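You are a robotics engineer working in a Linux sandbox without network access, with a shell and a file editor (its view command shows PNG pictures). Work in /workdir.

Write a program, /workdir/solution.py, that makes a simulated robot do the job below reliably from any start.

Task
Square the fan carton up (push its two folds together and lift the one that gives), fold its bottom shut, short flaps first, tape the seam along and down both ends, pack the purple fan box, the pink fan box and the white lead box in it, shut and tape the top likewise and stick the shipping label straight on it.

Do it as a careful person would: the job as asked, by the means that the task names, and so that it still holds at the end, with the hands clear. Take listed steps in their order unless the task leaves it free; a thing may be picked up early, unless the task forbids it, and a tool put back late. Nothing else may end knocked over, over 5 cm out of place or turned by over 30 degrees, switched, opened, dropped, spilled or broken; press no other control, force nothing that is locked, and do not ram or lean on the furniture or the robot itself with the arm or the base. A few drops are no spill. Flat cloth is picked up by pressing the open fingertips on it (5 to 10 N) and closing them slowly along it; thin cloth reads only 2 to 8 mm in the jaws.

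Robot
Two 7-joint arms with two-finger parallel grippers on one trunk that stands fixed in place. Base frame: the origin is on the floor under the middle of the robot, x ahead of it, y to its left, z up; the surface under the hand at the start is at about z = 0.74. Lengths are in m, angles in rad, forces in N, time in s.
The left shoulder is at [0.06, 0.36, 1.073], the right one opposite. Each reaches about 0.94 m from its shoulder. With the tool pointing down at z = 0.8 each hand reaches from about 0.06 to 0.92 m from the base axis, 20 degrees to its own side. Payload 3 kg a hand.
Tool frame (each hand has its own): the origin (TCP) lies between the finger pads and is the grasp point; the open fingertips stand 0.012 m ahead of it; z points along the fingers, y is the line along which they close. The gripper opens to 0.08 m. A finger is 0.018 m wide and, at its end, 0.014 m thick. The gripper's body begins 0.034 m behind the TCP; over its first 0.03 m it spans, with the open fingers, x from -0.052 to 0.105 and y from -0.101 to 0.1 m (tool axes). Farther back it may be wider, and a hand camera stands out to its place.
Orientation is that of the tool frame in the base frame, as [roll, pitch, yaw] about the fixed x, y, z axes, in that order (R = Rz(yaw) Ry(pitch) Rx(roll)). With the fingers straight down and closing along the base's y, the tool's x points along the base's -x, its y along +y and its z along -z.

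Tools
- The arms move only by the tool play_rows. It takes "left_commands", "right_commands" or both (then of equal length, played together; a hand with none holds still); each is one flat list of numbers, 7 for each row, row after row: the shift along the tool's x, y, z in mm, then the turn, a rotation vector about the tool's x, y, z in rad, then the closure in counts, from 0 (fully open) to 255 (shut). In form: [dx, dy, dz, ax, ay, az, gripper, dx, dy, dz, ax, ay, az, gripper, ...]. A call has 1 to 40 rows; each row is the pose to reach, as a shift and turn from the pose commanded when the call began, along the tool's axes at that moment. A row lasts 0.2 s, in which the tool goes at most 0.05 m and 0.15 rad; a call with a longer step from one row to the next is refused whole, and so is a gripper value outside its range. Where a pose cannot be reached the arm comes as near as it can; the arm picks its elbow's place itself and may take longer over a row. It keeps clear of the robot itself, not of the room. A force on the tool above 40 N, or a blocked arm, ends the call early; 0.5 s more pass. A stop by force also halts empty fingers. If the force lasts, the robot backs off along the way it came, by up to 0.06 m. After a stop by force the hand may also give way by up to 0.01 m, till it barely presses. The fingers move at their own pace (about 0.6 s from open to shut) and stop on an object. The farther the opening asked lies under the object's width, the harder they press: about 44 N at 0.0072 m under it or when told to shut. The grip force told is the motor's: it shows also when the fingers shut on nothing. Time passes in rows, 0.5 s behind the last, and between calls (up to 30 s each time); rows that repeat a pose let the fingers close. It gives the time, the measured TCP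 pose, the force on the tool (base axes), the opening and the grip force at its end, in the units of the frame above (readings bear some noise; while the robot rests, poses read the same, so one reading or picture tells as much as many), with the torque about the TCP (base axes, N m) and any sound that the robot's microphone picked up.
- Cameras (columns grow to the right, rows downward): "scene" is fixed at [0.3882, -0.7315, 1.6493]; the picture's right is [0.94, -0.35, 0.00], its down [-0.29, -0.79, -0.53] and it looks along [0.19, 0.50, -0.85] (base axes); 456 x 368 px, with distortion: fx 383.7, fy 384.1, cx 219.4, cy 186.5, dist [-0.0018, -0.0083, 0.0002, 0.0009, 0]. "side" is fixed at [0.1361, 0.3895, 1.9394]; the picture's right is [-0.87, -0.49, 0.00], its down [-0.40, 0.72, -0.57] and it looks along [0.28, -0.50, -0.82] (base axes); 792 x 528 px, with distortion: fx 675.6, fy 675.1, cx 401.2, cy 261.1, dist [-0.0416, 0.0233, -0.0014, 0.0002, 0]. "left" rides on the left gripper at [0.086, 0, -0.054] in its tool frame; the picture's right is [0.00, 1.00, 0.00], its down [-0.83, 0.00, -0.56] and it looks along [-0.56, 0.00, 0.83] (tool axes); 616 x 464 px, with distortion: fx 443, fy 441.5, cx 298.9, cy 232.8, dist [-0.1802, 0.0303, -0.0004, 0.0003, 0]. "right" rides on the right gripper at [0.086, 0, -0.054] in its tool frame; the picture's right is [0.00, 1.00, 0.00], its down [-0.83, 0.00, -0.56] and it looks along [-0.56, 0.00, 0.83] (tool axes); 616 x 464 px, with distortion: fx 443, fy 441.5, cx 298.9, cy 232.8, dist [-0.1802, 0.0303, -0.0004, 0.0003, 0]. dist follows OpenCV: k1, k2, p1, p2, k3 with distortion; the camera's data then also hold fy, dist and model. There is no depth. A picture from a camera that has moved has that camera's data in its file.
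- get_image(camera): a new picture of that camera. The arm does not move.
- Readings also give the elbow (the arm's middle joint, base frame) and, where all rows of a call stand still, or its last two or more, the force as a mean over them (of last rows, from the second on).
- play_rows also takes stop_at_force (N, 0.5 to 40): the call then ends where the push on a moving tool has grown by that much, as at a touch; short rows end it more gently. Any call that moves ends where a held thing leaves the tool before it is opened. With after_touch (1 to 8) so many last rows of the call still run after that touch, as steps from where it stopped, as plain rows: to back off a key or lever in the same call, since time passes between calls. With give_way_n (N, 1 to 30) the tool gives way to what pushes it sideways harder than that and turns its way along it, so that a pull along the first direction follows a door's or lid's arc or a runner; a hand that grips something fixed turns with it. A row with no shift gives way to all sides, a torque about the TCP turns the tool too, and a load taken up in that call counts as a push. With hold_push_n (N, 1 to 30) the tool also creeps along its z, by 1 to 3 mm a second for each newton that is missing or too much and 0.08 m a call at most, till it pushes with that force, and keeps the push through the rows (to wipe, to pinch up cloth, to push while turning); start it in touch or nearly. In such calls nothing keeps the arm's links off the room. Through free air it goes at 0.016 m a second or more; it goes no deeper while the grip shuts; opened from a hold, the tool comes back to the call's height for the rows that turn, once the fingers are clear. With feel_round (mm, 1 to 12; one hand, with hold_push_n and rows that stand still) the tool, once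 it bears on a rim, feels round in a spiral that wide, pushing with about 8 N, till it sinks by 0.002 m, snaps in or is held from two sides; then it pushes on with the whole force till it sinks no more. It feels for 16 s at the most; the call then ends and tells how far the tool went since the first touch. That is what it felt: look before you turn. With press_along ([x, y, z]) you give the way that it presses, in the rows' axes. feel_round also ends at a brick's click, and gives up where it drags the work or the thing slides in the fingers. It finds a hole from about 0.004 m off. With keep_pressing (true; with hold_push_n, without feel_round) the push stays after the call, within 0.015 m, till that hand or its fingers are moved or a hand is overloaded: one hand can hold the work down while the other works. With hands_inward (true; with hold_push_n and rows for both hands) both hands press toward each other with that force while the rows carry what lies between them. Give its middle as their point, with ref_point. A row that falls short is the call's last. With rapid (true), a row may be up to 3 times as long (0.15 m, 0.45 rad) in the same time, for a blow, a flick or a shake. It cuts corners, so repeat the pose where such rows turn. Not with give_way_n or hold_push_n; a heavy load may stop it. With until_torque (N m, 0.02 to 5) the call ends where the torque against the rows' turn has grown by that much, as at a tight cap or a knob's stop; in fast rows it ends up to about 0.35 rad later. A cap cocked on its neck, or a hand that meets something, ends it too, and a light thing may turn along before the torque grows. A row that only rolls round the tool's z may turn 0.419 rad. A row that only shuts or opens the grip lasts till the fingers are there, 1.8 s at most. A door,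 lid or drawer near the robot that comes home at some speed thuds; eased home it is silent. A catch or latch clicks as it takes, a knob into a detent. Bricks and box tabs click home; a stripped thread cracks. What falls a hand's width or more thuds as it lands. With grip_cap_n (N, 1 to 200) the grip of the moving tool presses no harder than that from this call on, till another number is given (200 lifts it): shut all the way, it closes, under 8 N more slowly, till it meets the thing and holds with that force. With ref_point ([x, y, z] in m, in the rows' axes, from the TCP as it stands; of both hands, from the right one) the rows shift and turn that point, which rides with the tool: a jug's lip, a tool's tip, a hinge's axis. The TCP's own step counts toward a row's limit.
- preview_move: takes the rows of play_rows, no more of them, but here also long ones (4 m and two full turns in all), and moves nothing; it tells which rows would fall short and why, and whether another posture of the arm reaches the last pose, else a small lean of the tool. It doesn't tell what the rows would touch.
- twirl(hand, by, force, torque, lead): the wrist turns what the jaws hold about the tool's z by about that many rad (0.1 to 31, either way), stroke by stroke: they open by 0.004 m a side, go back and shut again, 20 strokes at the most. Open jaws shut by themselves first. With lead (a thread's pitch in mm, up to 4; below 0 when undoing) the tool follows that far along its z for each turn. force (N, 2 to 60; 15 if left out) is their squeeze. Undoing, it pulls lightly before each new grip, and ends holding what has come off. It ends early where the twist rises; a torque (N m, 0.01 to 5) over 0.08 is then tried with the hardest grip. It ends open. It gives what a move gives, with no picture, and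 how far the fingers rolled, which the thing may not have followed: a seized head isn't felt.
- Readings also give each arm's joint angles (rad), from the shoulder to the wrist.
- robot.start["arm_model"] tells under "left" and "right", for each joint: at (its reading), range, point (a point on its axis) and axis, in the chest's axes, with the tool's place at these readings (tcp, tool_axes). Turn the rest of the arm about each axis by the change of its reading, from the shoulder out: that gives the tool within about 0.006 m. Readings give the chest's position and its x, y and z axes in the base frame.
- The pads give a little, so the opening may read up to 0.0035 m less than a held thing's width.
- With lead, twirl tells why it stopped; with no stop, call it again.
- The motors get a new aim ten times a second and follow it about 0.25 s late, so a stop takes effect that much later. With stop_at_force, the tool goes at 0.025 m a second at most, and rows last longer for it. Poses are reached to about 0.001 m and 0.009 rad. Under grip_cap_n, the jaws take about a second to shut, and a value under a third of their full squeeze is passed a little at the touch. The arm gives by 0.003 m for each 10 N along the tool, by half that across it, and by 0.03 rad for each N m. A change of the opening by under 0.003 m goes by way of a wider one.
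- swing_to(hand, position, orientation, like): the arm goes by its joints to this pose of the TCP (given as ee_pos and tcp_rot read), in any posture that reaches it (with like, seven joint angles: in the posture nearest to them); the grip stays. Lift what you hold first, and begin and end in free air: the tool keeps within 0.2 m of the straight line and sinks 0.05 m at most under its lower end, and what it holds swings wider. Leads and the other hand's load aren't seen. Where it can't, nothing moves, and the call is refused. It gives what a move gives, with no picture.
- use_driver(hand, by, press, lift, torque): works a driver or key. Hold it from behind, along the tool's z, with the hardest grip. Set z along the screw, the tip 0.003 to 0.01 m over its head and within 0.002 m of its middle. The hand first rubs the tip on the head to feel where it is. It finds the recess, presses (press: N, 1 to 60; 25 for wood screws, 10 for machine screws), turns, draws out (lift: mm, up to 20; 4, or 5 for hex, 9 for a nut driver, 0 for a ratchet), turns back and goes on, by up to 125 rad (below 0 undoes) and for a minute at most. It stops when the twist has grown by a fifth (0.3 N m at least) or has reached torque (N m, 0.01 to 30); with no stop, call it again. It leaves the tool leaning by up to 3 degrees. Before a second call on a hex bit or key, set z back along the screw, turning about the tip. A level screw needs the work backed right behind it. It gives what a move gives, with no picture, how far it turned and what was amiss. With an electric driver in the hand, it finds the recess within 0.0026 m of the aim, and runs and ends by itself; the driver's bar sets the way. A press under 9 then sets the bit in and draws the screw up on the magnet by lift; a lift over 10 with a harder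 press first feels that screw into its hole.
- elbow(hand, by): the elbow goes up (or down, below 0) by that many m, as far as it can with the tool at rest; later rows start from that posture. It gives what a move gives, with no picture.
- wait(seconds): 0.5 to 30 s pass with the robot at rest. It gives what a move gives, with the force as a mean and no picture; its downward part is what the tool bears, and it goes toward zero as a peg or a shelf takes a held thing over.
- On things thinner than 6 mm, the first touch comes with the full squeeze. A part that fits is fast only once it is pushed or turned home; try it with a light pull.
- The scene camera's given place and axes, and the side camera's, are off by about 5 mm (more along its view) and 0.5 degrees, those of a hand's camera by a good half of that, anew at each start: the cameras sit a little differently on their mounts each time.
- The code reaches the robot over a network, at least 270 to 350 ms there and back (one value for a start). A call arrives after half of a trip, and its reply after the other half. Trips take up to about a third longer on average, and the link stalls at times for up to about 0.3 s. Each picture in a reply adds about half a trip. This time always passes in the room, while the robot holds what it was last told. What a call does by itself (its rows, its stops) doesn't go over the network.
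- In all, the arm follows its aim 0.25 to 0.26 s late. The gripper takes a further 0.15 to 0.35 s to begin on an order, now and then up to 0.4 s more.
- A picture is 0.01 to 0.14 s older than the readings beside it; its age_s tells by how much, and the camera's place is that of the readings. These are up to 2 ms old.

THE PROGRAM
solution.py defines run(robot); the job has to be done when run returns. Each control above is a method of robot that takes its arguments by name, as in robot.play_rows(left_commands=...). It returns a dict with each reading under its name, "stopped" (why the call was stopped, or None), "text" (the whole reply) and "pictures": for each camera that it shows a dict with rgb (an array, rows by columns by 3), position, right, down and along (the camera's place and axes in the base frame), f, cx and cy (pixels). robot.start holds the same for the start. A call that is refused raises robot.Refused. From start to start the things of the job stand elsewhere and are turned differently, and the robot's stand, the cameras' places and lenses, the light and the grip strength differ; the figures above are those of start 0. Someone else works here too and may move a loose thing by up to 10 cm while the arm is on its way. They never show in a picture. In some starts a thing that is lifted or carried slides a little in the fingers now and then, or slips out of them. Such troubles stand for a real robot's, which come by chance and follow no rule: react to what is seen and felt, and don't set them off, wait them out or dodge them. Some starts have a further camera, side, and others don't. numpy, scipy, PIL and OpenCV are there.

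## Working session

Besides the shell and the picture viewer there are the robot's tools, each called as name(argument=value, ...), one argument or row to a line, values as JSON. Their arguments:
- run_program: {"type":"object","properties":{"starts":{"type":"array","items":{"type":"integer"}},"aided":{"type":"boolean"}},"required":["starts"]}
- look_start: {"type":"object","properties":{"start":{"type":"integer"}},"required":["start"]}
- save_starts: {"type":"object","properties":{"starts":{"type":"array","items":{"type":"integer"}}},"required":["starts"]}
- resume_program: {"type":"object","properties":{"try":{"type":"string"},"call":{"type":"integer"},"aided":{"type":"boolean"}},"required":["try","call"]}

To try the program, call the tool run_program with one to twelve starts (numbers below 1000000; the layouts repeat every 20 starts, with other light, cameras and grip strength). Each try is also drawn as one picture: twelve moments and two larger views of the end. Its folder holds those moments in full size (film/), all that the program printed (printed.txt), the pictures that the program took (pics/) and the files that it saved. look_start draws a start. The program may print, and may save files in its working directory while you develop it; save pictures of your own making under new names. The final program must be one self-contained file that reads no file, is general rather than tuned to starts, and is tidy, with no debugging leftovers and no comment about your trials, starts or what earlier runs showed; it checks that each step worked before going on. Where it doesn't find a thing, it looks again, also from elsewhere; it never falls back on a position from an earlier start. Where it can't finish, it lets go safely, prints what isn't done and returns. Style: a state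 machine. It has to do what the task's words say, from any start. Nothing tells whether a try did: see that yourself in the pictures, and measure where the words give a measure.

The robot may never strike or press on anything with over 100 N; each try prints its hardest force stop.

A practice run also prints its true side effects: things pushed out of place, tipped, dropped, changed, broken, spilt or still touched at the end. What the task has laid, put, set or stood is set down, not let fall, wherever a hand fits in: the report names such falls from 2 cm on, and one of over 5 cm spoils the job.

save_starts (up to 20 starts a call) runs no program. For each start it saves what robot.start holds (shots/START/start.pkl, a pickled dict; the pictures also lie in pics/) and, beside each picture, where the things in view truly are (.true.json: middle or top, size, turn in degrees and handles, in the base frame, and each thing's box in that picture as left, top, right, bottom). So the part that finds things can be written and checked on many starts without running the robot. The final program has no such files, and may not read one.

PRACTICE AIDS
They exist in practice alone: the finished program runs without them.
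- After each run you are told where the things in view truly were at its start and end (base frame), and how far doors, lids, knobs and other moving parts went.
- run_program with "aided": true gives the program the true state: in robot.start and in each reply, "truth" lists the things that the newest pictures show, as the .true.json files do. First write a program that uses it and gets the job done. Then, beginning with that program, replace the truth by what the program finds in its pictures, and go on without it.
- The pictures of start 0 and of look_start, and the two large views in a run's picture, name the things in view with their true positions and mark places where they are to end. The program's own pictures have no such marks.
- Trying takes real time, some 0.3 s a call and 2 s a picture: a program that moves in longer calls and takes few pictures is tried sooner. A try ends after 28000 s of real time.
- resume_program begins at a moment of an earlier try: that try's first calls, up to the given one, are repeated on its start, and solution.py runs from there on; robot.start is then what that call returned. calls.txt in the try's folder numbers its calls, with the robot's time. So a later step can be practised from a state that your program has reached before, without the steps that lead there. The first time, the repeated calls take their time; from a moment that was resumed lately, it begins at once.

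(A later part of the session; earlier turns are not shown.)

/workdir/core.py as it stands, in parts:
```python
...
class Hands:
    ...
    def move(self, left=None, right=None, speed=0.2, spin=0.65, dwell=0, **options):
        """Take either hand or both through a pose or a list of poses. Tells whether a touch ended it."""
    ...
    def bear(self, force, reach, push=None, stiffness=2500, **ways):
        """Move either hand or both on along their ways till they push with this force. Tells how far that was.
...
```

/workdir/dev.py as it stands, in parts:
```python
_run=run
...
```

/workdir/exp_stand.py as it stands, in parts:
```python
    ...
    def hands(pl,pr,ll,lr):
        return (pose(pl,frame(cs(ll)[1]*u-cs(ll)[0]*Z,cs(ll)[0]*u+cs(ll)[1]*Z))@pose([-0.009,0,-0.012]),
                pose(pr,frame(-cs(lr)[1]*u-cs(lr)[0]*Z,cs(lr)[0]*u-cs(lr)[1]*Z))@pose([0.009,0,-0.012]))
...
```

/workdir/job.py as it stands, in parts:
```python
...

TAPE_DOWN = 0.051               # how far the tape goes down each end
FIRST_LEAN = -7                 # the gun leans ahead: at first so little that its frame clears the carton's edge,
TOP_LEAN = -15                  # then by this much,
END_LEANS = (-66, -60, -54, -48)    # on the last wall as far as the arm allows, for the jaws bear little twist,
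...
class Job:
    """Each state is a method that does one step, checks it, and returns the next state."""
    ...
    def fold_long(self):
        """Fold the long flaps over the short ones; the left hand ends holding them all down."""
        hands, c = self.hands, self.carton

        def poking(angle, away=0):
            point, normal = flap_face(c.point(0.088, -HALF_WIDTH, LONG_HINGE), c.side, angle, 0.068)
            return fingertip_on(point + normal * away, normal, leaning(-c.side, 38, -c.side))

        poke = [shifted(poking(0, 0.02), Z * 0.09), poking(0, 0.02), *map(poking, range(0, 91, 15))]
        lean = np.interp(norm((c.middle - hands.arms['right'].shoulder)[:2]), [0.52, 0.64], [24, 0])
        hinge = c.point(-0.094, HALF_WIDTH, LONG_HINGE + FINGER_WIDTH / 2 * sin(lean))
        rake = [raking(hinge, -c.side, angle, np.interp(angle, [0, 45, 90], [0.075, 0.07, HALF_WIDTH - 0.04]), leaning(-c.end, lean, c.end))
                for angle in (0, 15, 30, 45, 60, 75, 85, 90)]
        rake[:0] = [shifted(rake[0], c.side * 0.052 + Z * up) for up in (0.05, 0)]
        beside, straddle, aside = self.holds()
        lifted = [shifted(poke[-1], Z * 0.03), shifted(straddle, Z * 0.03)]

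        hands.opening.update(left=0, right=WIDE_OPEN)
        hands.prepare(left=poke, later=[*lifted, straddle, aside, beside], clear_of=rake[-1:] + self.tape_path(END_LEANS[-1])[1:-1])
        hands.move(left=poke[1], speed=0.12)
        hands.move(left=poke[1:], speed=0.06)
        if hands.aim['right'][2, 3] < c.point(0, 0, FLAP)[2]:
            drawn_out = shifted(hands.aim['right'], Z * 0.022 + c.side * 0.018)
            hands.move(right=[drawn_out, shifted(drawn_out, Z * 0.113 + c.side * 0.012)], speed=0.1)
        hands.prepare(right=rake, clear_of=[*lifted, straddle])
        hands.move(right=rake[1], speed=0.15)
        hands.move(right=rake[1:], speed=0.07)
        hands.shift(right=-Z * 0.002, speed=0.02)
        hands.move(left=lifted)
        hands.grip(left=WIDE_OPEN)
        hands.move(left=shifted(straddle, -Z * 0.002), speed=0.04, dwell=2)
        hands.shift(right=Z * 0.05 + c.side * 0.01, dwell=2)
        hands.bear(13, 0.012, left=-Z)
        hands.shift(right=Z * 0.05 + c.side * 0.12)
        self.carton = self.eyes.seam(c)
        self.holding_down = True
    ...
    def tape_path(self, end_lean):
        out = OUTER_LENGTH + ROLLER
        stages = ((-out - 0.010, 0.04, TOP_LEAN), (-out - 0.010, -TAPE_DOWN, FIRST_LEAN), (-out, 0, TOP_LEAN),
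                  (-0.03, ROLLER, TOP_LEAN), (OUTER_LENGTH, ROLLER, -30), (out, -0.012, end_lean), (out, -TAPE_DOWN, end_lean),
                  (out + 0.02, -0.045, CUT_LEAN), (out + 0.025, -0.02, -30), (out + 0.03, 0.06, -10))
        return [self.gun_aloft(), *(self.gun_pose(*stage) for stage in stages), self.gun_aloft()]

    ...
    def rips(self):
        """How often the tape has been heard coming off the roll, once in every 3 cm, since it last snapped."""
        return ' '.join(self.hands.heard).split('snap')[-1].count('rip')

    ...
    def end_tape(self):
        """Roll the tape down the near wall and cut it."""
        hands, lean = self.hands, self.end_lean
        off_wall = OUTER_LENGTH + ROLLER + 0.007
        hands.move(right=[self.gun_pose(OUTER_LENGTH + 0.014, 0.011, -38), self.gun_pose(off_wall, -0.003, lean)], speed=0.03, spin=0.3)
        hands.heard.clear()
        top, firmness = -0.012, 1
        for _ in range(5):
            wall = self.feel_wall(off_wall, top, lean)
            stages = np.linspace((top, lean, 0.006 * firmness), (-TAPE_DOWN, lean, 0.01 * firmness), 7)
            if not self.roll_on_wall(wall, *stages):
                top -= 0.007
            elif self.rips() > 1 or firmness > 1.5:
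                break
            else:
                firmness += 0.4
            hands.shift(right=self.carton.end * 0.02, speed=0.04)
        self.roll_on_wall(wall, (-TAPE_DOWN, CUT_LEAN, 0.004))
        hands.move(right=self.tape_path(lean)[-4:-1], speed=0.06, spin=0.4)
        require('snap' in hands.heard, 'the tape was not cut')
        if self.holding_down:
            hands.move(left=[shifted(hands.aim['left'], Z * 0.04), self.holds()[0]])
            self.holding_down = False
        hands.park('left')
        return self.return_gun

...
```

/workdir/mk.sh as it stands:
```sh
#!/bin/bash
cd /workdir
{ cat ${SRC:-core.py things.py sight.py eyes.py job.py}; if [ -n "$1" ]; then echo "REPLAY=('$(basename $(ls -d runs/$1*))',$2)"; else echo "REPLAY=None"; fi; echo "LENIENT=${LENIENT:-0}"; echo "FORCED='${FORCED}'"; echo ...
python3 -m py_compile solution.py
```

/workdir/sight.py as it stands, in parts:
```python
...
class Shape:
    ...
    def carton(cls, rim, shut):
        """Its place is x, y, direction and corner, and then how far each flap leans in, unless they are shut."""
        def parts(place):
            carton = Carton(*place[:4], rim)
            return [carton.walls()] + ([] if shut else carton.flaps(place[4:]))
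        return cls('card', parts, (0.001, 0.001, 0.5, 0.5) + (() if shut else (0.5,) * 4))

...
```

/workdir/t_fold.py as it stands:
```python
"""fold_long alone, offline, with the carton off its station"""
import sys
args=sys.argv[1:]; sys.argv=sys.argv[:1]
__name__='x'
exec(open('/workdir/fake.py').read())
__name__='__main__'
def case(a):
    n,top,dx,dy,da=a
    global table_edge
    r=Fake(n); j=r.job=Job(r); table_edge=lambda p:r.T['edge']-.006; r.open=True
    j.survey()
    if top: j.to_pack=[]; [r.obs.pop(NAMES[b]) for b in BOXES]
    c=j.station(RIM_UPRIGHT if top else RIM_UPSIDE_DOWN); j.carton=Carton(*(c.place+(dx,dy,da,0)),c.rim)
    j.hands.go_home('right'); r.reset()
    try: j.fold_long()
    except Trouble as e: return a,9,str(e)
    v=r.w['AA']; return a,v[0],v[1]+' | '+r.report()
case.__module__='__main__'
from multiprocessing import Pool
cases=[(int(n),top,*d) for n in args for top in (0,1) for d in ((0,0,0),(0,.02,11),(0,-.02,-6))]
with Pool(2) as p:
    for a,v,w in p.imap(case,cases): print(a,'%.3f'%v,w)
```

```bash
cd /workdir && export OMP_NUM_THREADS=1 OPENBLAS_NUM_THREADS=1; cat > edit59.py <<'E'
def sub(f,a,b):
    s=open(f).read(); assert s.count(a)==1,(f,a,s.count(a)); open(f,'w').write(s.replace(a,b))
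if __name__=='__main__':
    sub('job.py',"""        top, firmness = -0.012, 1
        for _ in range(5):""","""        top, firmness = -UNDER_EDGE, 1
        for _ in range(3):""")
    sub('job.py',"""(-TAPE_DOWN, lean, 0.01 * firmness), 7)""","""(-TAPE_DOWN, lean, 0.01 * firmness), 6)""")
    sub('job.py',"""            elif self.rips() > 1 or firmness > 1.5:""","""            elif hands.heard.count('rip') > 1 or firmness > 1.5:""")
    sub('job.py',"""TAPE_DOWN = 0.051               # how far the tape goes down each end
""","""TAPE_DOWN = 0.051               # how far the tape goes down each end
UNDER_EDGE = 0.019              # where the roller meets the last wall; any higher, it catches on the wall's top
""")
    sub('job.py',"(out, -0.012, end_lean)","(out, -UNDER_EDGE, end_lean)")
    sub('job.py',"[0.52, 0.64], [24, 0])","[0.52, 0.66], [24, 6])")
    sub('job.py',"""        hands.move(right=rake[1], speed=0.15)
""","""        hands.move(right=rake[1], speed=0.15)
        hands.bear(15, 0.012, left=-Z)      # so that the carton does not slide away from the rake
""")
E
python3 edit59.py
cat > exp_fold.py <<'E'
def experiment(robot):
    def fetch_gun(s): print('seam',s.carton.place); return None
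    Job.fetch_gun=fetch_gun
    _run(robot)
E
timeout 500 python3 t_fold.py 17 18 16; EXP=exp_fold.py ./mk.sh
```

```text
(17, 0, 0, 0, 0) 0.030 l:l7/f7@fol381 | 
(17, 0, 0, 0.02, 11) 0.007 l:l7/f14@fol381 | AA 0.007 l:l7/f14@fol381
(17, 0, 0, -0.02, -6) 0.041 l:l7/f7@fol381 | 
(17, 1, 0, 0, 0) 0.037 l:l7/f7@fol381 | 
(17, 1, 0, 0.02, 11) 0.019 l:l7/f7@fol381 | AA 0.019 l:l7/f7@fol381
(17, 1, 0, -0.02, -6) 0.043 l:h/knob@fol381 | 
(18, 0, 0, 0, 0) 0.053 l:l7/f14@fol381 | 
(18, 0, 0, 0.02, 11) 0.023 l:l7/f14@fol381 | 
(18, 0, 0, -0.02, -6) 0.063 l:l7/f7@fol381 | 
(18, 1, 0, 0, 0) 0.059 l:l7/f7@fol381 | 
(18, 1, 0, 0.02, 11) 0.041 l:l7/f14@fol381 | 
(18, 1, 0, -0.02, -6) 0.061 l:h/knob@fol380 | 
(16, 0, 0, 0, 0) 0.045 l:l7/f14@fol381 | 
(16, 0, 0, 0.02, 11) 0.028 l:l7/f14@fol381 | 
(16, 0, 0, -0.02, -6) 0.068 l:h/knob@fol380 | 
(16, 1, 0, 0, 0) 0.065 l:h/knob@fol380 | 
(16, 1, 0, 0.02, 11) 0.049 l:l7/f14@fol381 | 
(16, 1, 0, -0.02, -6) 0.068 l:h/knob@fol380 | 
```

run_program(
  starts=[317,309,304,215],
  aided=true,
)

```text
start 317: the program ran to its end; ended at 277 s after 115 calls; force stops 0; side effects: none; picture: runs/059_start317/film.png
truly, at the start (base frame, m): fan carton middle [0.695, -0.16, 0.742], turned -83.0 degrees; purple fan box middle [0.652, 0.084, 0.778], turned -91.0 degrees; fan carton inside top [0.651, -0.165, 0.843], turned -83.0 degrees; pink fan box middle [0.638, 0.204, 0.778], turned 79.0 degrees; white lead box middle [0.663, 0.016, 0.76], turned -89.0 degrees; shipping label middle [0.828, 0.038, 0.815], turned -94.0 degrees; fan carton left bottom flap middle [0.596, -0.152, 0.749], turned to 0.0 degrees (shut 90.0, open 0.0); fan carton front bottom flap middle [0.594, -0.172, 0.742], turned to 0.0 degrees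 (shut 90.0, open 0.0); fan carton back bottom flap middle [0.62, -0.371, 0.753], turned to 0.0 degrees (shut 90.0, open 0.0); fan carton left wall middle [0.692, -0.14, 0.749], turned to 2.0 degrees (shut 90.0, open 0.0); label feeder middle [0.854, 0.036, 0.777], turned -94.0 degrees; fan carton back wall middle [0.72, -0.358, 0.753], turned to 178.0 degrees (shut 90.0, open 0.0); new impeller middle [0.673, 0.415, 0.752], turned -90.0 degrees; red scrap tray middle [0.798, 0.375, 0.755], turned -90.0 degrees; fan carton left top flap middle [0.789, -0.127, 0.749], turned to 0.0 degrees (shut 90.0, open 0.0); fan carton front top flap middle [0.795, -0.147, 0.742], turned to 0.0 degrees (shut 90.0, open 0.0)
truly, at the end (base frame, m): fan carton middle [0.618, -0.047, 0.891], turned -173.0 degrees; purple fan box middle [0.652, 0.084, 0.778], turned -91.0 degrees; fan carton inside top [0.631, -0.148, 0.936], turned -173.0 degrees; pink fan box middle [0.638, 0.204, 0.778], turned 79.0 degrees; white lead box middle [0.663, 0.016, 0.76], turned -89.0 degrees; shipping label middle [0.828, 0.038, 0.815], turned -94.0 degrees; fan carton back bottom flap middle [0.638, -0.209, 0.973], turned to 52.3 degrees (shut 90.0, open 0.0); fan carton front bottom flap middle [0.623, -0.087, 0.973], turned to 52.3 degrees (shut 90.0, open 0.0); fan carton back wall middle [0.643, -0.249, 0.891], turned to 90.1 degrees (shut 90.0, open 0.0); fan carton right bottom flap middle [0.56, -0.157, 0.94], turned to 87.8 degrees (shut 90.0, open 0.0); fan carton right wall middle [0.51, -0.164, 0.891], turned to 89.9 degrees (shut 90.0, open 0.0); fan carton left bottom flap middle [0.701, -0.139, 0.94], turned to 87.8 degrees (shut 90.0, open 0.0)
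truly, parts that move: fan carton left bottom flap turns from 90 (shut) to 0 (open) degrees: 0 at the start, 0 to 95 on the way, 87.8 at the end; fan carton front bottom flap turns from 90 (shut) to 0 (open) degrees: 0 at the start, -0.2 to 90.2 on the way, 52.3 at the end; fan carton back bottom flap turns from 90 (shut) to 0 (open) degrees: 0 at the start, -17.3 to 90.2 on the way, 52.3 at the end; fan carton left wall turns from 90 (shut) to 0 (open) degrees: 2 at the start, 2 to 135 on the way, 89.9 at the end; fan carton back wall turns from 90 (shut) to 0 (open) degrees: 178 at the start, 45 to 178 on the way, 90.1 at the end; fan carton left top flap turns from 90 (shut) to 0 (open) degrees: 0 at the start, 0 to 0 on the way, 0 at the end; fan carton front top flap turns from 90 (shut) to 0 (open) degrees: 0 at the start, -0.5 to 3.9 on the way, 2.8 at the end; fan carton back top flap turns from 90 (shut) to 0 (open) degrees: 0 at the start, -0.7 to 5.3 on the way, 1.4 at the end
#111 seam [  0.6317  -0.1545 188.2536  94.1443]
#115 Not done: shut and tape the bottom; pack the purple box; pack the pink box; pack the white box; shut and tape the top; stick the label on.

start 309: the program ran to its end; ended at 234 s after 97 calls; force stops 0; side effects: none; picture: runs/059_start309/film.png
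truly, at the start (base frame, m): fan carton middle [0.487, -0.208, 0.742], turned -88.0 degrees; purple fan box middle [0.495, 0.035, 0.778], turned -87.0 degrees; fan carton inside top [0.442, -0.21, 0.843], turned -88.0 degrees; pink fan box middle [0.57, 0.172, 0.778], turned -108.0 degrees; white lead box middle [0.435, -0.042, 0.76], turned -85.0 degrees; shipping label middle [0.662, 0.004, 0.815], turned -89.0 degrees; label feeder middle [0.688, 0.005, 0.777], turned -89.0 degrees; fan carton left wall middle [0.486, -0.188, 0.749], turned to 2.0 degrees (shut 90.0, open 0.0); fan carton left top flap middle [0.584, -0.185, 0.749], turned to 0.0 degrees (shut 90.0, open 0.0); fan carton front top flap middle [0.588, -0.205, 0.742], turned to 0.0 degrees (shut 90.0, open 0.0); fan carton back wall middle [0.494, -0.408, 0.753], turned to 178.0 degrees (shut 90.0, open 0.0); fan carton back top flap middle [0.595, -0.404, 0.753], turned to 0.0 degrees (shut 90.0, open 0.0); red scrap tray middle [0.648, 0.325, 0.755], turned -90.0 degrees; fan carton left bottom flap middle [0.389, -0.192, 0.749], turned to 0.0 degrees (shut 90.0, open 0.0); new impeller middle [0.523, 0.365, 0.752], turned -90.0 degrees; fan carton front bottom flap middle [0.386, -0.212, 0.742], turned to 0.0 degrees (shut 90.0, open 0.0)
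truly, at the end (base frame, m): fan carton middle [0.51, -0.124, 0.891], turned -162.0 degrees; purple fan box middle [0.495, 0.035, 0.778], turned -87.0 degrees; fan carton inside top [0.541, -0.221, 0.936], turned -162.0 degrees; pink fan box middle [0.57, 0.172, 0.778], turned -108.0 degrees; white lead box middle [0.435, -0.04, 0.76], turned -84.0 degrees; shipping label middle [0.662, 0.004, 0.815], turned -89.0 degrees; fan carton back bottom flap middle [0.554, -0.281, 0.973], turned to 53.1 degrees (shut 90.0, open 0.0); fan carton back wall middle [0.567, -0.319, 0.891], turned to 91.6 degrees (shut 90.0, open 0.0); fan carton right bottom flap middle [0.471, -0.245, 0.939], turned to 89.0 degrees (shut 90.0, open 0.0); fan carton right wall middle [0.422, -0.259, 0.891], turned to 88.4 degrees (shut 90.0, open 0.0); fan carton front bottom flap middle [0.522, -0.162, 0.973], turned to 53.1 degrees (shut 90.0, open 0.0); fan carton left bottom flap middle [0.606, -0.199, 0.939], turned to 89.0 degrees (shut 90.0, open 0.0); new impeller middle [0.523, 0.365, 0.752], turned -90.0 degrees; red scrap tray middle [0.648, 0.325, 0.755], turned -90.0 degrees; fan carton back top flap middle [0.566, -0.318, 0.79], turned to 1.5 degrees (shut 90.0, open 0.0)
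truly, parts that move: fan carton left wall turns from 90 (shut) to 0 (open) degrees: 2 at the start, 2 to 135 on the way, 88.4 at the end; fan carton left top flap turns from 90 (shut) to 0 (open) degrees: 0 at the start, 0 to 0 on the way, 0 at the end; fan carton front top flap turns from 90 (shut) to 0 (open) degrees: 0 at the start, -0.1 to 3.8 on the way, 2.6 at the end; fan carton back wall turns from 90 (shut) to 0 (open) degrees: 178 at the start, 45 to 178 on the way, 91.6 at the end; fan carton back top flap turns from 90 (shut) to 0 (open) degrees: 0 at the start, -0.4 to 5.6 on the way, 1.5 at the end; fan carton left bottom flap turns from 90 (shut) to 0 (open) degrees: 0 at the start, 0 to 96.1 on the way, 89 at the end; fan carton front bottom flap turns from 90 (shut) to 0 (open) degrees: 0 at the start, 0 to 90.2 on the way, 53.1 at the end; fan carton back bottom flap turns from 90 (shut) to 0 (open) degrees: 0 at the start, -17.5 to 90.2 on the way, 53.1 at the end
#93 seam [  0.5388  -0.2255 199.1135  90.3835]
#97 Not done: shut and tape the bottom; pack the purple box; pack the pink box; pack the white box; shut and tape the top; stick the label on.

start 304: the program ran to its end; ended at 230 s after 96 calls; force stops 0; side effects: none; picture: runs/059_start304/film.png
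truly, at the start (base frame, m): purple fan box middle [0.404, 0.074, 0.778], turned -90.0 degrees; fan carton inside top [0.403, -0.12, 0.843], turned -90.0 degrees; pink fan box middle [0.361, 0.295, 0.778], turned -160.0 degrees; white lead box middle [0.529, 0.243, 0.76], turned -3.0 degrees; shipping label middle [0.568, 0.11, 0.815], turned -90.0 degrees; label feeder middle [0.594, 0.11, 0.777], turned -90.0 degrees; red scrap tray middle [0.548, 0.425, 0.755], turned -90.0 degrees; new impeller middle [0.423, 0.465, 0.752], turned -90.0 degrees; fan carton back wall middle [0.448, -0.32, 0.753], turned to 178.0 degrees (shut 90.0, open 0.0); fan carton back top flap middle [0.549, -0.32, 0.753], turned to 0.0 degrees (shut 90.0, open 0.0); fan carton left wall middle [0.448, -0.1, 0.749], turned to 2.0 degrees (shut 90.0, open 0.0); fan carton left top flap middle [0.545, -0.1, 0.749], turned to 0.0 degrees (shut 90.0, open 0.0); fan carton front top flap middle [0.549, -0.12, 0.742], turned to 0.0 degrees (shut 90.0, open 0.0); fan carton right wall middle [0.448, -0.34, 0.745], turned to 2.0 degrees (shut 90.0, open 0.0); fan carton right top flap middle [0.545, -0.34, 0.745], turned to -0.0 degrees (shut 90.0, open 0.0); fan carton back bottom flap middle [0.347, -0.32, 0.753], turned to 0.0 degrees (shut 90.0, open 0.0)
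truly, at the end (base frame, m): fan carton middle [0.42, -0.052, 0.891], turned -145.0 degrees; purple fan box middle [0.404, 0.074, 0.778], turned -90.0 degrees; fan carton inside top [0.478, -0.136, 0.936], turned -145.0 degrees; pink fan box middle [0.361, 0.295, 0.778], turned -160.0 degrees; white lead box middle [0.529, 0.243, 0.76], turned -3.0 degrees; shipping label middle [0.568, 0.11, 0.815], turned -90.0 degrees; fan carton back bottom flap middle [0.509, -0.19, 0.973], turned to 53.1 degrees (shut 90.0, open 0.0); fan carton right bottom flap middle [0.418, -0.179, 0.939], turned to 89.0 degrees (shut 90.0, open 0.0); fan carton back wall middle [0.532, -0.223, 0.891], turned to 91.6 degrees (shut 90.0, open 0.0); fan carton right wall middle [0.376, -0.207, 0.891], turned to 88.4 degrees (shut 90.0, open 0.0); label feeder middle [0.594, 0.11, 0.777], turned -90.0 degrees; fan carton front bottom flap middle [0.443, -0.086, 0.973], turned to 53.1 degrees (shut 90.0, open 0.0); fan carton left bottom flap middle [0.534, -0.096, 0.939], turned to 89.0 degrees (shut 90.0, open 0.0); fan carton left wall middle [0.576, -0.069, 0.891], turned to 88.4 degrees (shut 90.0, open 0.0); red tape gun middle [0.457, -0.561, 0.769], turned 10.0 degrees; red scrap tray middle [0.548, 0.425, 0.755], turned -90.0 degrees
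truly, parts that move: fan carton back wall turns from 90 (shut) to 0 (open) degrees: 178 at the start, 45 to 178 on the way, 91.6 at the end; fan carton back top flap turns from 90 (shut) to 0 (open) degrees: 0 at the start, -0.2 to 5.7 on the way, 1.5 at the end; fan carton left wall turns from 90 (shut) to 0 (open) degrees: 2 at the start, 2 to 135 on the way, 88.4 at the end; fan carton left top flap turns from 90 (shut) to 0 (open) degrees: 0 at the start, 0 to 0 on the way, 0 at the end; fan carton front top flap turns from 90 (shut) to 0 (open) degrees: 0 at the start, -0.1 to 4 on the way, 2.6 at the end; fan carton right wall turns from 90 (shut) to 0 (open) degrees: 2 at the start, 2 to 135 on the way, 88.4 at the end; fan carton right top flap turns from 90 (shut) to 0 (open) degrees: -0 at the start, -0 to -0 on the way, -0 at the end; fan carton back bottom flap turns from 90 (shut) to 0 (open) degrees: 0 at the start, -17.6 to 90.2 on the way, 53.1 at the end
#92 seam [  0.4796  -0.1398 216.6466  91.3352]
#96 Not done: shut and tape the bottom; pack the purple box; pack the pink box; pack the white box; shut and tape the top; stick the label on.

start 215: the program ran to its end; ended at 251 s after 98 calls; force stops 0; side effects: none; picture: runs/059_start215/film.png
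truly, at the start (base frame, m): fan carton middle [0.498, -0.17, 0.742], turned -90.0 degrees; purple fan box middle [0.435, 0.088, 0.778], turned -90.0 degrees; fan carton inside top [0.453, -0.17, 0.843], turned -90.0 degrees; pink fan box middle [0.517, 0.217, 0.778], turned -98.0 degrees; white lead box middle [0.495, -0.009, 0.76], turned 96.0 degrees; shipping label middle [0.618, 0.06, 0.815], turned -90.0 degrees; fan carton back wall middle [0.498, -0.37, 0.753], turned to 178.0 degrees (shut 90.0, open 0.0); fan carton back top flap middle [0.599, -0.37, 0.753], turned to 0.0 degrees (shut 90.0, open 0.0); fan carton left wall middle [0.498, -0.15, 0.749], turned to 2.0 degrees (shut 90.0, open 0.0); fan carton left top flap middle [0.595, -0.15, 0.749], turned to 0.0 degrees (shut 90.0, open 0.0); fan carton front top flap middle [0.599, -0.17, 0.742], turned to 0.0 degrees (shut 90.0, open 0.0); label feeder middle [0.644, 0.06, 0.777], turned -90.0 degrees; red scrap tray middle [0.598, 0.375, 0.755], turned -90.0 degrees; fan carton back bottom flap middle [0.397, -0.37, 0.753], turned to 0.0 degrees (shut 90.0, open 0.0); fan carton left bottom flap middle [0.401, -0.15, 0.749], turned to 0.0 degrees (shut 90.0, open 0.0); fan carton front bottom flap middle [0.397, -0.17, 0.742], turned to 0.0 degrees (shut 90.0, open 0.0)
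truly, at the end (base frame, m): fan carton middle [0.493, -0.075, 0.891], turned -157.0 degrees; purple fan box middle [0.435, 0.088, 0.778], turned -90.0 degrees; fan carton inside top [0.534, -0.169, 0.936], turned -157.0 degrees; pink fan box middle [0.517, 0.217, 0.778], turned -98.0 degrees; white lead box middle [0.496, -0.001, 0.76], turned 90.0 degrees; shipping label middle [0.618, 0.06, 0.815], turned -90.0 degrees; fan carton back bottom flap middle [0.553, -0.227, 0.973], turned to 53.1 degrees (shut 90.0, open 0.0); fan carton right bottom flap middle [0.466, -0.199, 0.939], turned to 89.0 degrees (shut 90.0, open 0.0); fan carton back wall middle [0.569, -0.265, 0.891], turned to 91.7 degrees (shut 90.0, open 0.0); fan carton right wall middle [0.419, -0.218, 0.891], turned to 88.3 degrees (shut 90.0, open 0.0); fan carton front bottom flap middle [0.509, -0.113, 0.973], turned to 53.1 degrees (shut 90.0, open 0.0); fan carton left bottom flap middle [0.596, -0.141, 0.939], turned to 89.0 degrees (shut 90.0, open 0.0); label feeder middle [0.644, 0.06, 0.777], turned -90.0 degrees; red scrap tray middle [0.598, 0.375, 0.755], turned -90.0 degrees; red tape gun middle [0.507, -0.611, 0.769], turned 10.0 degrees; fan carton back top flap middle [0.568, -0.263, 0.79], turned to 1.6 degrees (shut 90.0, open 0.0)
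truly, parts that move: fan carton back wall turns from 90 (shut) to 0 (open) degrees: 178 at the start, 45 to 178 on the way, 91.7 at the end; fan carton back top flap turns from 90 (shut) to 0 (open) degrees: 0 at the start, -0.3 to 5 on the way, 1.6 at the end; fan carton left wall turns from 90 (shut) to 0 (open) degrees: 2 at the start, 2 to 135 on the way, 88.3 at the end; fan carton left top flap turns from 90 (shut) to 0 (open) degrees: 0 at the start, 0 to 0 on the way, 0 at the end; fan carton front top flap turns from 90 (shut) to 0 (open) degrees: 0 at the start, -1 to 2.5 on the way, 2.2 at the end; fan carton back bottom flap turns from 90 (shut) to 0 (open) degrees: 0 at the start, -16.1 to 90.2 on the way, 53.1 at the end; fan carton left bottom flap turns from 90 (shut) to 0 (open) degrees: 0 at the start, 0 to 96.5 on the way, 89 at the end; fan carton front bottom flap turns from 90 (shut) to 0 (open) degrees: 0 at the start, 0 to 90.2 on the way, 53.1 at the end
#94 seam [  0.532   -0.1749 203.6819  90.1671]
#98 Not done: shut and tape the bottom; pack the purple box; pack the pink box; pack the white box; shut and tape the top; stick the label on.
```

```bash
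cd /workdir && export OMP_NUM_THREADS=1 OPENBLAS_NUM_THREADS=1; for s in 317 215 304 309; do echo == $s; timeout 120 python3 trace.py 059_start$s | grep -E "move\(left=poke\[1:\]|drawn_out|move\(right=rake\[1:\]|left=lifted|bear\(1[35]" | cut -c1-170; done
```

```text
== 317
89 move(left=poke[1:], speed=0.06)| L F2,1,5 g0 R F0,1,8 g79 | bbf=-13 btf=4 fbf=88 lbf=93 lw=89 rbf=93 c617,-49,891/-171/90 
90 move(right=[drawn_out, shifted(dra| L F-1,0,5 g0 R F-0,-0,-1 g80 | bbf=-7 btf=4 fbf=89 lbf=90 lw=90 rbf=90 c618,-52,891/-172/90 
95 bear(15, 0.012, left=-Z)      # so| L F-2,0,10 g0 | bbf=-7 btf=4 fbf=90 lbf=90 lw=90 rbf=90 c618,-51,891/-172/90 
96 bear(15, 0.012, left=-Z)      # so| L F-2,1,12 g0 
97 bear(15, 0.012, left=-Z)      # so| L F-2,-1,16 g0 
98 move(right=rake[1:], speed=0.07)| L F-1,-0,14 g0 R F1,2,4 g79 | bbf=88 btf=4 fbf=90 lbf=90 lw=90 rbf=90 c618,-52,891/-172/90 
100 move(left=lifted)| L F1,0,0 g0 R F-1,1,8 g79 | bbf=88 btf=4 fbf=87 lbf=90 lw=90 rbf=90 c618,-53,891/-172/90 
104 bear(13, 0.012, left=-Z)| L F-1,1,10 g80 | bbf=90 btf=5 fbf=90 lbf=90 lw=90 rbf=90 c618,-53,891/-172/90 
105 bear(13, 0.012, left=-Z)| L F-3,1,10 g80 
106 bear(13, 0.012, left=-Z)| L F-3,1,12 g80 
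== 215
72 move(left=poke[1:], speed=0.06)| L F3,-0,5 g0 R F-1,1,8 g80 | bbf=-12 btf=4 fbf=87 lbf=96 lw=88 rbf=93 c495,-79,891/-157/90 
73 move(right=[drawn_out, shifted(dra| L F-0,1,6 g0 R F-0,0,-0 g80 | bbf=-5 btf=4 fbf=88 lbf=90 lw=89 rbf=90 c496,-82,891/-159/90 
78 bear(15, 0.012, left=-Z)      # so| L F-1,1,10 g0 | bbf=-5 btf=4 fbf=90 lbf=90 lw=89 rbf=90 c496,-83,891/-159/90 
79 bear(15, 0.012, left=-Z)      # so| L F-1,0,12 g0 
80 bear(15, 0.012, left=-Z)      # so| L F-0,-0,12 g0 
81 bear(15, 0.012, left=-Z)      # so| L F-3,0,14 g0 
82 move(right=rake[1:], speed=0.07)| L F2,-0,13 g0 R F-1,3,4 g80 | bbf=87 btf=4 fbf=90 lbf=90 lw=88 rbf=90 c495,-79,891/-156/90 
84 move(left=lifted)| L F0,-1,-1 g0 R F-1,1,8 g80 | bbf=88 btf=4 fbf=87 lbf=90 lw=88 rbf=90 c495,-79,892/-156/90 
88 bear(13, 0.012, left=-Z)| L F-4,1,10 g80 
89 bear(13, 0.012, left=-Z)| L F-3,-0,12 g80 | bbf=90 btf=5 fbf=90 lbf=90 lw=88 rbf=90 c495,-80,891/-156/90 
== 304
71 move(left=poke[1:], speed=0.06)| L F-0,1,6 g0 R F1,1,8 g80 | bbf=-13 btf=5 fbf=87 lbf=95 lw=88 rbf=93 c422,-55,891/-144/90 
72 move(right=[drawn_out, shifted(dra| L F-1,1,5 g0 R F-0,0,0 g80 | bbf=-7 btf=5 fbf=87 lbf=90 lw=89 rbf=90 c423,-56,891/-144/90 
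77 bear(15, 0.012, left=-Z)      # so| L F0,2,9 g0 | bbf=-7 btf=5 fbf=90 lbf=90 lw=89 rbf=90 c423,-56,891/-144/90 
78 bear(15, 0.012, left=-Z)      # so| L F1,1,15 g0 
79 move(right=rake[1:], speed=0.07)| L F2,-0,15 g0 R F0,3,5 g80 | bbf=88 btf=5 fbf=90 lbf=90 lw=88 rbf=90 c422,-55,891/-143/90 
81 move(left=lifted)| L F-0,0,0 g0 R F-2,0,8 g80 | bbf=89 btf=5 fbf=88 lbf=90 lw=88 rbf=90 c422,-55,891/-143/90 
85 bear(13, 0.012, left=-Z)| L F-0,-0,10 g80 
86 bear(13, 0.012, left=-Z)| L F-1,2,11 g80 
87 bear(13, 0.012, left=-Z)| L F0,2,12 g80 | bbf=90 btf=6 fbf=90 lbf=90 lw=88 rbf=90 c423,-55,891/-143/90 
== 309
71 move(left=poke[1:], speed=0.06)| L F1,-1,5 g0 R F1,2,6 g80 | bbf=-12 btf=5 fbf=86 lbf=95 lw=88 rbf=93 c511,-128,891/-162/90 
72 move(right=[drawn_out, shifted(dra| L F-0,1,4 g0 R F0,0,0 g80 | bbf=-7 btf=5 fbf=87 lbf=90 lw=89 rbf=90 c512,-129,891/-163/90 
77 bear(15, 0.012, left=-Z)      # so| L F1,1,8 g0 | bbf=-7 btf=5 fbf=90 lbf=90 lw=89 rbf=90 c512,-129,891/-163/90 
78 bear(15, 0.012, left=-Z)      # so| L F-2,-1,12 g0 | bbf=-7 btf=5 fbf=90 lbf=90 lw=89 rbf=90 c512,-130,891/-163/90 
79 bear(15, 0.012, left=-Z)      # so| L F-0,2,14 g0 
80 move(right=rake[1:], speed=0.07)| L F4,0,13 g0 R F-1,2,4 g80 | bbf=87 btf=5 fbf=90 lbf=90 lw=88 rbf=90 c511,-127,891/-161/90 
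82 move(left=lifted)| L F0,0,1 g0 R F-1,2,7 g80 | bbf=88 btf=5 fbf=88 lbf=90 lw=88 rbf=90 c511,-128,891/-161/90 
86 bear(13, 0.012, left=-Z)| L F0,0,9 g80 
87 bear(13, 0.012, left=-Z)| L F-0,1,11 g80 
88 bear(13, 0.012, left=-Z)| L F-0,0,13 g80 
```

```bash
cd /workdir && export OMP_NUM_THREADS=1 OPENBLAS_NUM_THREADS=1; sed -i 's/hands.bear(15, 0.012, left=-Z)/hands.bear(15, 0.015, left=-Z)/' job.py; grep -H "held thing left" runs/*/printed.txt | cut -c1-110; ls -d runs/0{45,47,48,49,50,51,52,55,57,58}_* | wc -l
```

```text
runs/049_start27/printed.txt:#102   start_tape failed: a move was cut short: stopped in row 11 (right hand): t
runs/049_start27/printed.txt:#175   return_gun failed: a move was cut short: stopped in row 8 (right hand): th
runs/049_start38/printed.txt:#167   return_gun failed: a move was cut short: stopped in row 12 (right hand): t
runs/050_start29/printed.txt:#202   fetch_gun failed: a move was cut short: stopped in row 7 (right hand): the
runs/050_start29/printed.txt:#274   return_gun failed: a move was cut short: stopped in row 13 (right hand): t
runs/050_start29/printed.txt:#378   pack failed: a move was cut short: stopped in row 9 (right hand): the held
runs/050_start29/printed.txt:#462   pack failed: a move was cut short: stopped in row 10 (right hand): the hel
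runs/050_start44/printed.txt:#229   pack failed: a move was cut short: stopped in row 15 (left hand): the held
runs/050_start6/printed.txt:#57   recover_gun failed: a move was cut short: stopped in row 12 (right hand): th
runs/052_start110/printed.txt:#301   pack failed: a move was cut short: stopped in row 7 (right hand): the hel
runs/053_start17/printed.txt:#31   slipping failed: a move was cut short: stopped in row 3 (right hand): the h
runs/053_start17/printed.txt:#143   slipping failed: a move was cut short: stopped in row 3 (right hand): the 
runs/053_start27/printed.txt:#91   slipping failed: a move was cut short: stopped in row 7 (right hand): the h
runs/053_start38/printed.txt:#96   slipping failed: a move was cut short: stopped in row 7 (right hand): the h
runs/055_start212/printed.txt:#119   start_tape failed: a move was cut short: stopped in row 1 (right hand): t
runs/055_start212/printed.txt:#238   return_gun failed: a move was cut short: stopped in row 1 (right hand): t
runs/055_start212/printed.txt:#332   pack failed: a move was cut short: stopped in row 15 (right hand): the he
runs/055_start212/printed.txt:#404   pack failed: a move was cut short: stopped in row 7 (left hand): the held
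runs/055_start215/printed.txt:#152   let_go failed: a swing was cut short: stopped (right hand): the held thin
runs/055_start215/printed.txt:#179   start_tape failed: a move was cut short: stopped in row 9 (right hand): t
runs/055_start215/printed.txt:#465   start_tape failed: a move was cut short: stopped in row 8 (right hand): t
runs/056_start12/printed.txt:#101   overturn failed: a move was cut short: stopped in row 27 (right hand): the
runs/057_start304/printed.txt:  start_tape failed: a move was cut short: stopped in row 10 (right hand): the h
runs/057_start306/printed.txt:  pack failed: a move was cut short: stopped in row 16 (left hand): the held thi
runs/057_start318/printed.txt:  start_tape failed: a move was cut short: stopped in row 10 (right hand): the h
runs/058_start304/printed.txt:#360   start_tape failed: a move was cut short: stopped in row 9 (right hand): t
runs/058_start318/printed.txt:#101   fetch_gun failed: a move was cut short: stopped in row 7 (right hand): th
94
```

```bash
cd /workdir && cat sight.py
```

```text
# ---------------------------------------------------------------------------
# Seeing. A thing is a few convex parts of one paint; it is found by fitting their outline to pictures.
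# ---------------------------------------------------------------------------

LENS = np.array([0.086, 0, -0.054])     # a hand's camera, in the tool's frame
LENS_TILT = 34.2                        # between the fingers and its axis
FREE_TILT = 28                          # between the fingers and the middle of its free view
# Red over green and blue over green, as logarithms and against the table's; and how far they may be off.
PAINTS = {'card': (0.34, -0.46, 0.29), 'tape': (0.46, -0.66, 0.19), 'red': (1.0, -0.08, 0.42),
          'purple': (0.13, 0.26, 0.13), 'pink': (0.32, 0.09, 0.14), 'white': (0.05, -0.02, 0.14), 'floor': (-1.7, 0.2, 1.25)}


def watching(target, side, height, tilt):
    """The pose from which a hand's camera looks at a point, from `height` above it and `tilt` towards `side`."""
    return pose(target + (Z + side * np.tan(np.radians(tilt))) * height, leaning(side, tilt - FREE_TILT, side), LENS)


def tones(rgb):
    red, green, blue = cv2.split(np.log(cv2.GaussianBlur(rgb.astype(np.float32), (0, 0), 0.9) + 4))
    return np.dstack([red - green, blue - green, green])


def table_tone(rgb):
    """The commonest greyish tone of a picture."""
    tone = tones(rgb).reshape(-1, 3)
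    middle = np.array([-0.03, -0.04, np.median(tone[:, 2])])
    for spread in (0.25, 0.12, 0.06):
        near = (norm(tone[:, :2] - middle[:2], axis=1) < spread) & (abs(tone[:, 2] - middle[2]) < 0.5)
        middle = np.median(tone[near], axis=0)
    return middle


class Picture:
    def __init__(self, data, mount, grey, gap):
        self.told = pose(data['position'], np.column_stack([data['right'], data['down'], data['along']]))
        self.mount = mount
        self.focus, self.centre = np.array([data['f'], data['fy']]), np.array([data['cx'], data['cy']])
        self.lens = data['dist']
        self.tone = (tones(data['rgb']) - grey).astype(np.float32)
        self.grey, self.brightest = grey, np.log(259) - grey[2]
        self.free = np.ones(self.tone.shape[:2], np.float32)
        tool = pose(self.eye, rotation(self.turn[:, 0], LENS_TILT) @ axes(self.turn[:, 2], -self.turn[:, 1]), LENS)
        for side in (-1, 1):
            finger = [(x, side * (gap / 2 + y), z) for x in (-0.012, 0.012)
                      for y, z in ((-0.002, TIP + 0.002), (0.016, TIP + 0.002), (0.028, -0.02), (0.028, -0.034), (-0.002, -0.034))]
            cv2.fillConvexPoly(self.free, cv2.convexHull(self.project(placed(finger, tool)).astype(np.int32)), 0)
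        self.plain = cv2.cvtColor(data['rgb'], cv2.COLOR_RGB2GRAY)

    @property
    def eye(self):
        return (self.told @ self.mount.correction)[:3, 3]

    @property
    def turn(self):
        return (self.told @ self.mount.correction)[:3, :3]

    def landmarks(self):
        """The rays to the picture's telling spots, in the camera's axes, and what each spot looks like."""
        spots, looks = cv2.SIFT_create(1500, contrastThreshold=0.02).detectAndCompute(self.plain, self.free.astype(np.uint8))
        if len(spots) < 2:
            return np.empty((0, 3)), np.empty((0, 128), np.float32)
        bent = (np.array([[spot.pt] for spot in spots]) - 0.25 - self.centre) / self.focus
        straight = cv2.undistortPoints(bent, np.eye(3), np.array(self.lens))[:, 0]
        return np.column_stack([straight, np.ones(len(spots))]), looks

    def project(self, points):
        x, y, z = np.moveaxis((points - self.eye) @ self.turn, -1, 0)
        x, y = x / np.maximum(z, 0.005), y / np.maximum(z, 0.005)
        k1, k2, p1, p2, k3 = self.lens
        r = np.minimum(x * x + y * y, 2)
        swell = 1 + r * (k1 + r * (k2 + r * k3))
        bent = [x * swell + 2 * p1 * x * y + p2 * (r + 2 * x * x), y * swell + p1 * (r + 2 * y * y) + 2 * p2 * x * y]
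        return np.stack(bent, axis=-1) * self.focus + self.centre

    def cast(self, points, height):
        """Where the rays through these points meet a level plane."""
        return self.eye + (points - self.eye) * (height - self.eye[2]) / (points[:, 2:] - self.eye[2])

    def likeness(self, paint):
        """For each pixel, from 0 to 1, how like the paint it is; NaN where the fingers are."""
        tint, spread = np.array(PAINTS[paint][:2]), PAINTS[paint][2]
        if paint in ('pink', 'purple'):     # pale tints fade where the light is more than the camera can take
            faded = np.clip(self.brightest - self.tone[..., 2:] - self.grey[:2], 0.2 * tint, tint)
            tint, spread = faded, spread * np.sqrt(norm(faded, axis=2) / norm(tint))
        alike = 1 / (1 + (norm(self.tone[..., :2] - tint, axis=2) / spread) ** 6)
        if paint == 'white':
            alike *= np.clip(self.tone[..., 2] / min(self.brightest, 0.32) * 1.28 - 0.28, 0, 1)
        return np.where(self.free > 0, alike, np.nan).astype(np.float32)

    def sample(self, image, points):
        pixels = self.project(points).astype(np.float32)
        return cv2.remap(image, pixels[..., 0], pixels[..., 1], cv2.INTER_LINEAR, borderValue=np.nan)

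    def share(self, paint, points):
        """How much of these points shows the paint."""
        seen = self.sample(self.likeness(paint), np.array([points]))
        return np.nan_to_num(seen).sum() / max(np.isfinite(seen).sum(), 0.3 * len(points))

    def tape_on(self, points, side):
        """For each of these points on card, whether its tone differs from that of the card to both sides of it."""
        tone = self.sample(np.where(self.free[..., None] > 0, self.tone, np.nan),
                           points[:, None] + side * np.array([[-0.05], [-0.044], [0.044], [0.05], [-0.012], [-0.004], [0.004], [0.012]]))
        return norm((tone[:, 4:] - tone[:, :4]).mean(1) * [1, 1, 0.5], axis=1) > 0.05

    def plan_view(self, paint, height, low, high, step):
        """The likeness on a level rectangle, with x along the rows; and the points of it."""
        xs, ys = np.meshgrid(np.arange(low[0], high[0], step), np.arange(low[1], high[1], step), indexing='ij')
        grid = np.dstack([xs, ys, np.full_like(xs, height)])
        return self.sample(self.likeness(paint), grid), grid

    def outline(self, parts):
        """Points along the outline of these parts, as weights of all their corners, and a step outward from each."""
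        corners, weights, onward, owners, rings = np.vstack(parts), [], [], [], []
        one, first = np.eye(len(corners)), 0
        for k, part in enumerate(parts):
            shadow = self.cast(part, TABLE)[:, :2].astype(np.float32)
            ring = cv2.convexHull(shadow, returnPoints=False)[:, 0]
            rings.append(shadow[ring])
            for a, b in zip(first + ring, first + np.roll(ring, -1)):
                count = int(norm(corners[a] - corners[b]) / 0.005) + 1
                weights += [one[a] + (one[b] - one[a]) * (i + 0.5) / count for i in range(count)]
                onward += [corners[b] - corners[a]] * count
                owners += [k] * count
            first += len(part)
        points = np.array(weights) @ corners
        outward = np.cross(points - self.eye, onward)
        outward /= norm(outward, axis=1, keepdims=True) + 1e-12
        beyond = self.cast(points + outward * 0.004, TABLE)
        bare = [all(cv2.pointPolygonTest(ring, (x, y), False) < 0 for ring in rings) for x, y, _ in beyond]
        return np.array(weights)[bare], outward[bare]


class Mount:
    """How a hand's camera really sits: so that the rays to a spot from two of its pictures meet."""

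    def __init__(self):
        self.views, self.sightings = [], []
        self.correction = np.eye(4)

    def learn(self, picture):
        rays, looks = picture.landmarks()
        for camera, old_rays, old_looks in self.views:
            if len(rays) and len(old_rays) and norm((camera - picture.told)[:3, 3]) > 0.05:
                self.sightings += [(camera, old_rays[best.trainIdx], picture.told, rays[best.queryIdx])
                                   for best, second in cv2.BFMatcher().knnMatch(looks, old_looks, k=2)
                                   if best.distance < 0.75 * second.distance]
        self.views.append((picture.told, rays, looks))
        if len(self.sightings) < 60:
            return
        first, first_ray, second, second_ray = map(np.array, zip(*self.sightings))

        def correction(errors):
            return pose(errors[:3] * 0.003, Rotation.from_rotvec(errors[3:] * 0.005).as_matrix())

        def misses(errors):
            a, b = first @ correction(errors), second @ correction(errors)
            u, v = (a[:, :3, :3] @ first_ray[..., None])[..., 0], (b[:, :3, :3] @ second_ray[..., None])[..., 0]
            across_u, across_v = np.cross(u, (b - a)[:, :3, 3]), np.cross(v, (b - a)[:, :3, 3])
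            return picture.focus[0] * (across_u * v).sum(1) / np.sqrt((across_u ** 2 + across_v ** 2).sum(1))

        errors, missed = np.zeros(6), misses(np.zeros(6))
        slopes = np.array([misses(nudge) - missed for nudge in np.eye(6)]).T
        for pixels in np.geomspace(8, 0.8, 20):
            trust = 1 / (1 + ((missed + slopes @ errors) / pixels) ** 2) ** 2
            errors = -np.linalg.solve(slopes.T * trust @ slopes + pixels ** 2 * np.eye(6), slopes.T * trust @ missed)
        self.correction = correction(errors)


class Shape:
    """`parts(place)` gives the corners of each convex part; `units` are small steps of each number of a place."""

    def __init__(self, paint, parts, units=(0.001, 0.001, 0.5)):
        self.paint, self.parts, self.units = paint, parts, np.array(units)

    @classmethod
    def rigid(cls, paint, *parts):
        return cls(paint, lambda place: [placed(part, lying(place)) for part in parts])

    @classmethod
    def carton(cls, rim, shut):
        """Its place is x, y, direction and corner, and then how far each flap leans in, unless they are shut."""
        def parts(place):
            carton = Carton(*place[:4], rim)
            return [carton.walls()] + ([] if shut else carton.flaps(place[4:]))
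        return cls('card', parts, (0.001, 0.001, 0.5, 0.5) + (() if shut else (0.5,) * 4))

    def candidates(self, picture, guess, reach, sweep, count):
        """The places within `reach` and `sweep` of the guess where the picture has most of this shape, and how much."""
        top = np.vstack(self.parts(guess))[:, 2].max()
        size = norm(picture.cast(np.vstack(self.parts(guess)), top)[:, :2] - guess[:2], axis=1).max()
        step = max(0.004, size / 40)
        half = int(size / step) + 6
        view, grid = picture.plan_view(self.paint, top, guess[:2] - reach - half * step, guess[:2] + reach + half * step, step)
        without_print = binary_fill_holes(cv2.morphologyEx(np.nan_to_num(view), cv2.MORPH_CLOSE, np.ones((3, 3))) > 0.5)
        seen = np.isfinite(view).astype(np.float32)
        view = seen * (without_print - np.float32(0.4))

        def mean_under(mask):
            total, share = (cv2.matchTemplate(image, mask / mask.sum(), cv2.TM_CCORR) for image in (view, seen))
            return total / np.maximum(share, 0.5)

        found = []
        for turn in np.arange(-sweep, sweep + 1, 5):
            place = np.array([*guess[:2], guess[2] + turn, *guess[3:]])
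            body = np.zeros((2 * half + 1,) * 2, np.float32)
            for part in self.parts(place):
                shadow = (picture.cast(part, top)[:, :2] - guess[:2])[:, ::-1] / step + half
                cv2.fillConvexPoly(body, cv2.convexHull(shadow.round().astype(np.int32)), 1)
            match = mean_under(body) - mean_under(cv2.dilate(body, np.ones((7, 7))) - body)
            for i, j in np.argwhere((match == cv2.dilate(match, np.ones((9, 9)))) & (match > 0.3)):
                found.append((np.array([*grid[i + half, j + half, :2], *place[2:]]), match[i, j]))
        best = []
        for place, match in sorted(found, key=lambda entry: -entry[1]):
            if len(best) < count and all(norm((place - other)[:3] / [0.02, 0.02, 15]) > 1 for other, _ in best):
                best.append((place, match))
        return best

    def fit(self, pictures, place, reaches=(0.024, 0.014, 0.008, 0.005, 0.004, 0.004)):
        """The place near this one that fits the pictures best, and the share of the outline that is then seen."""
        place = np.array(place, float)
        likenesses = [picture.likeness(self.paint) for picture in pictures]
        for reach in reaches:
            parts = self.parts(place)
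            corners = np.vstack(parts)
            nudged = np.array([np.vstack(self.parts(place + nudge)) - corners for nudge in np.diag(self.units)])
            slopes, misses, strengths = [], [], []
            for picture, likeness in zip(pictures, likenesses):
                weights, outward = picture.outline(parts)
                points = weights @ corners
                step = norm(points - picture.eye, axis=1).mean() / picture.focus[0] / 2     # half a pixel
                offsets = np.arange(-int(reach / step) - 4, int(reach / step) + 5) * step
                across = picture.sample(likeness, points[:, None] + outward[:, None] * offsets[:, None])
                seen = np.isfinite(across[:, len(offsets) // 2])
                offsets = offsets[4:-4]
                drop = np.clip(np.nan_to_num(across[:, :-8] - across[:, 8:]), 0, 1) ** 2
                best = (drop * np.exp(-(offsets / reach) ** 2)).argmax(1)
                drop *= abs(np.arange(len(offsets)) - best[:, None]) <= 4
                misses.append((drop @ offsets / (drop.sum(1) + 1e-9))[seen])
                strengths.append(np.clip(drop.max(1) * 4, 0, 1)[seen])
                slopes.append(((weights @ nudged) * outward).sum(2).T[seen])
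            slopes, misses, strengths = np.vstack(slopes), np.hstack(misses), np.hstack(strengths)
            change = np.zeros(len(place))
            for _ in range(5):
                trust = strengths / (1 + ((misses - slopes @ change) / (reach / 2)) ** 2) ** 2
                change = np.linalg.solve(slopes.T * trust @ slopes + 1e-7 * np.eye(len(place)), slopes.T * trust @ misses)
            place += change * self.units
        return place, (strengths * (abs(misses - slopes @ change) < 0.003)).sum() / max(len(misses), 25)

    def find(self, pictures, guess, reach, sweep, count=3):
        """The best place round the guess, and how sure it is, from 0 to 1."""
        best = (None, 0)
        for picture in pictures:
            for place, match in self.candidates(picture, np.array(guess, float), np.array(reach), sweep, count):
                place, seen = self.fit([picture], place)
                best = max(best, (place, np.sqrt(seen * match)), key=lambda entry: entry[1])
        return best if best[0] is None else (self.fit(pictures, best[0], (0.008, 0.005, 0.005))[0], best[1])


SHAPES = {'flat': Shape.rigid('card', block(2 * FLAT_HALF - 0.008, 0.301, 0.009, 0.003), block(2 * FLAT_HALF, WALL, 0.009, 0.003)),
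          'gun': Shape.rigid('red', HANDLE, disc(0.036, 0.053)),
          'handle': Shape.rigid('red', BARE_HANDLE),
          'label': Shape.rigid('white', block(LABEL_LENGTH, LABEL_WIDTH, FEEDER_HEIGHT, FEEDER_HEIGHT - 0.0001)),
          'purple': Shape.rigid('purple', block(*BOXES['purple'])),
          'pink': Shape.rigid('pink', block(*BOXES['pink'])),
          'white': Shape.rigid('white', block(*BOXES['white'], BOXES['white'][2] - 0.0001))}


def table_edge(pictures):
    """The x at which the floor is no longer seen, as the table's top begins."""
    views = [picture.plan_view('floor', TABLE, (0.1, -0.6), (0.8, 0.5), 0.004) for picture in pictures]
    rows = np.hstack([view for view, _ in views])
    is_table = (rows > 0.5).sum(1) < 0.15 * np.isfinite(rows).sum(1) - 1
    begins = np.flatnonzero(np.convolve(is_table, np.ones(12), 'valid') == 12)
    return views[0][1][begins[0], 0, 0] if len(begins) and begins[0] else None


def seam_of(picture, carton):
    """The shut carton, moved onto the dark line between its long flaps; or None if there is no such line."""
    alongs, step = np.linspace(-0.11, 0.11, 45), 0.0005
    acrosses = np.arange(-70, 71) * step
    brightness = np.where(picture.free > 0, picture.tone[..., 2], np.nan).astype(np.float32)
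    view = picture.sample(brightness, carton.point(alongs[:, None, None], acrosses[:, None], LID))
    groove = np.clip(np.nan_to_num(np.minimum(view[:, :-16], view[:, 16:]) - view[:, 8:-8]), 0, 0.5)
    lines = [(offset, slope) for offset in range(-36, 37) for slope in range(-24, 25)]
    depths = np.array([groove[range(45), np.round(62 + offset + slope * alongs / 0.11).astype(int)].mean() for offset, slope in lines])
    if depths.max() < 0.06:
        return None
    offset, slope = np.array(lines)[depths > 0.9 * depths.max()].mean(0) * step
    x, y, _ = carton.point(0, offset, 0)
    return Carton(x, y, carton.direction + np.degrees(slope / 0.11), carton.corner, carton.rim)


def handle_pivot(widths_before, widths_now):
    """By how much the gun's handle has tipped up towards the camera, which makes it look wider."""
    return np.degrees(0.66 * (1 - np.percentile(widths_before / np.maximum(widths_now, 1), 70)))
```

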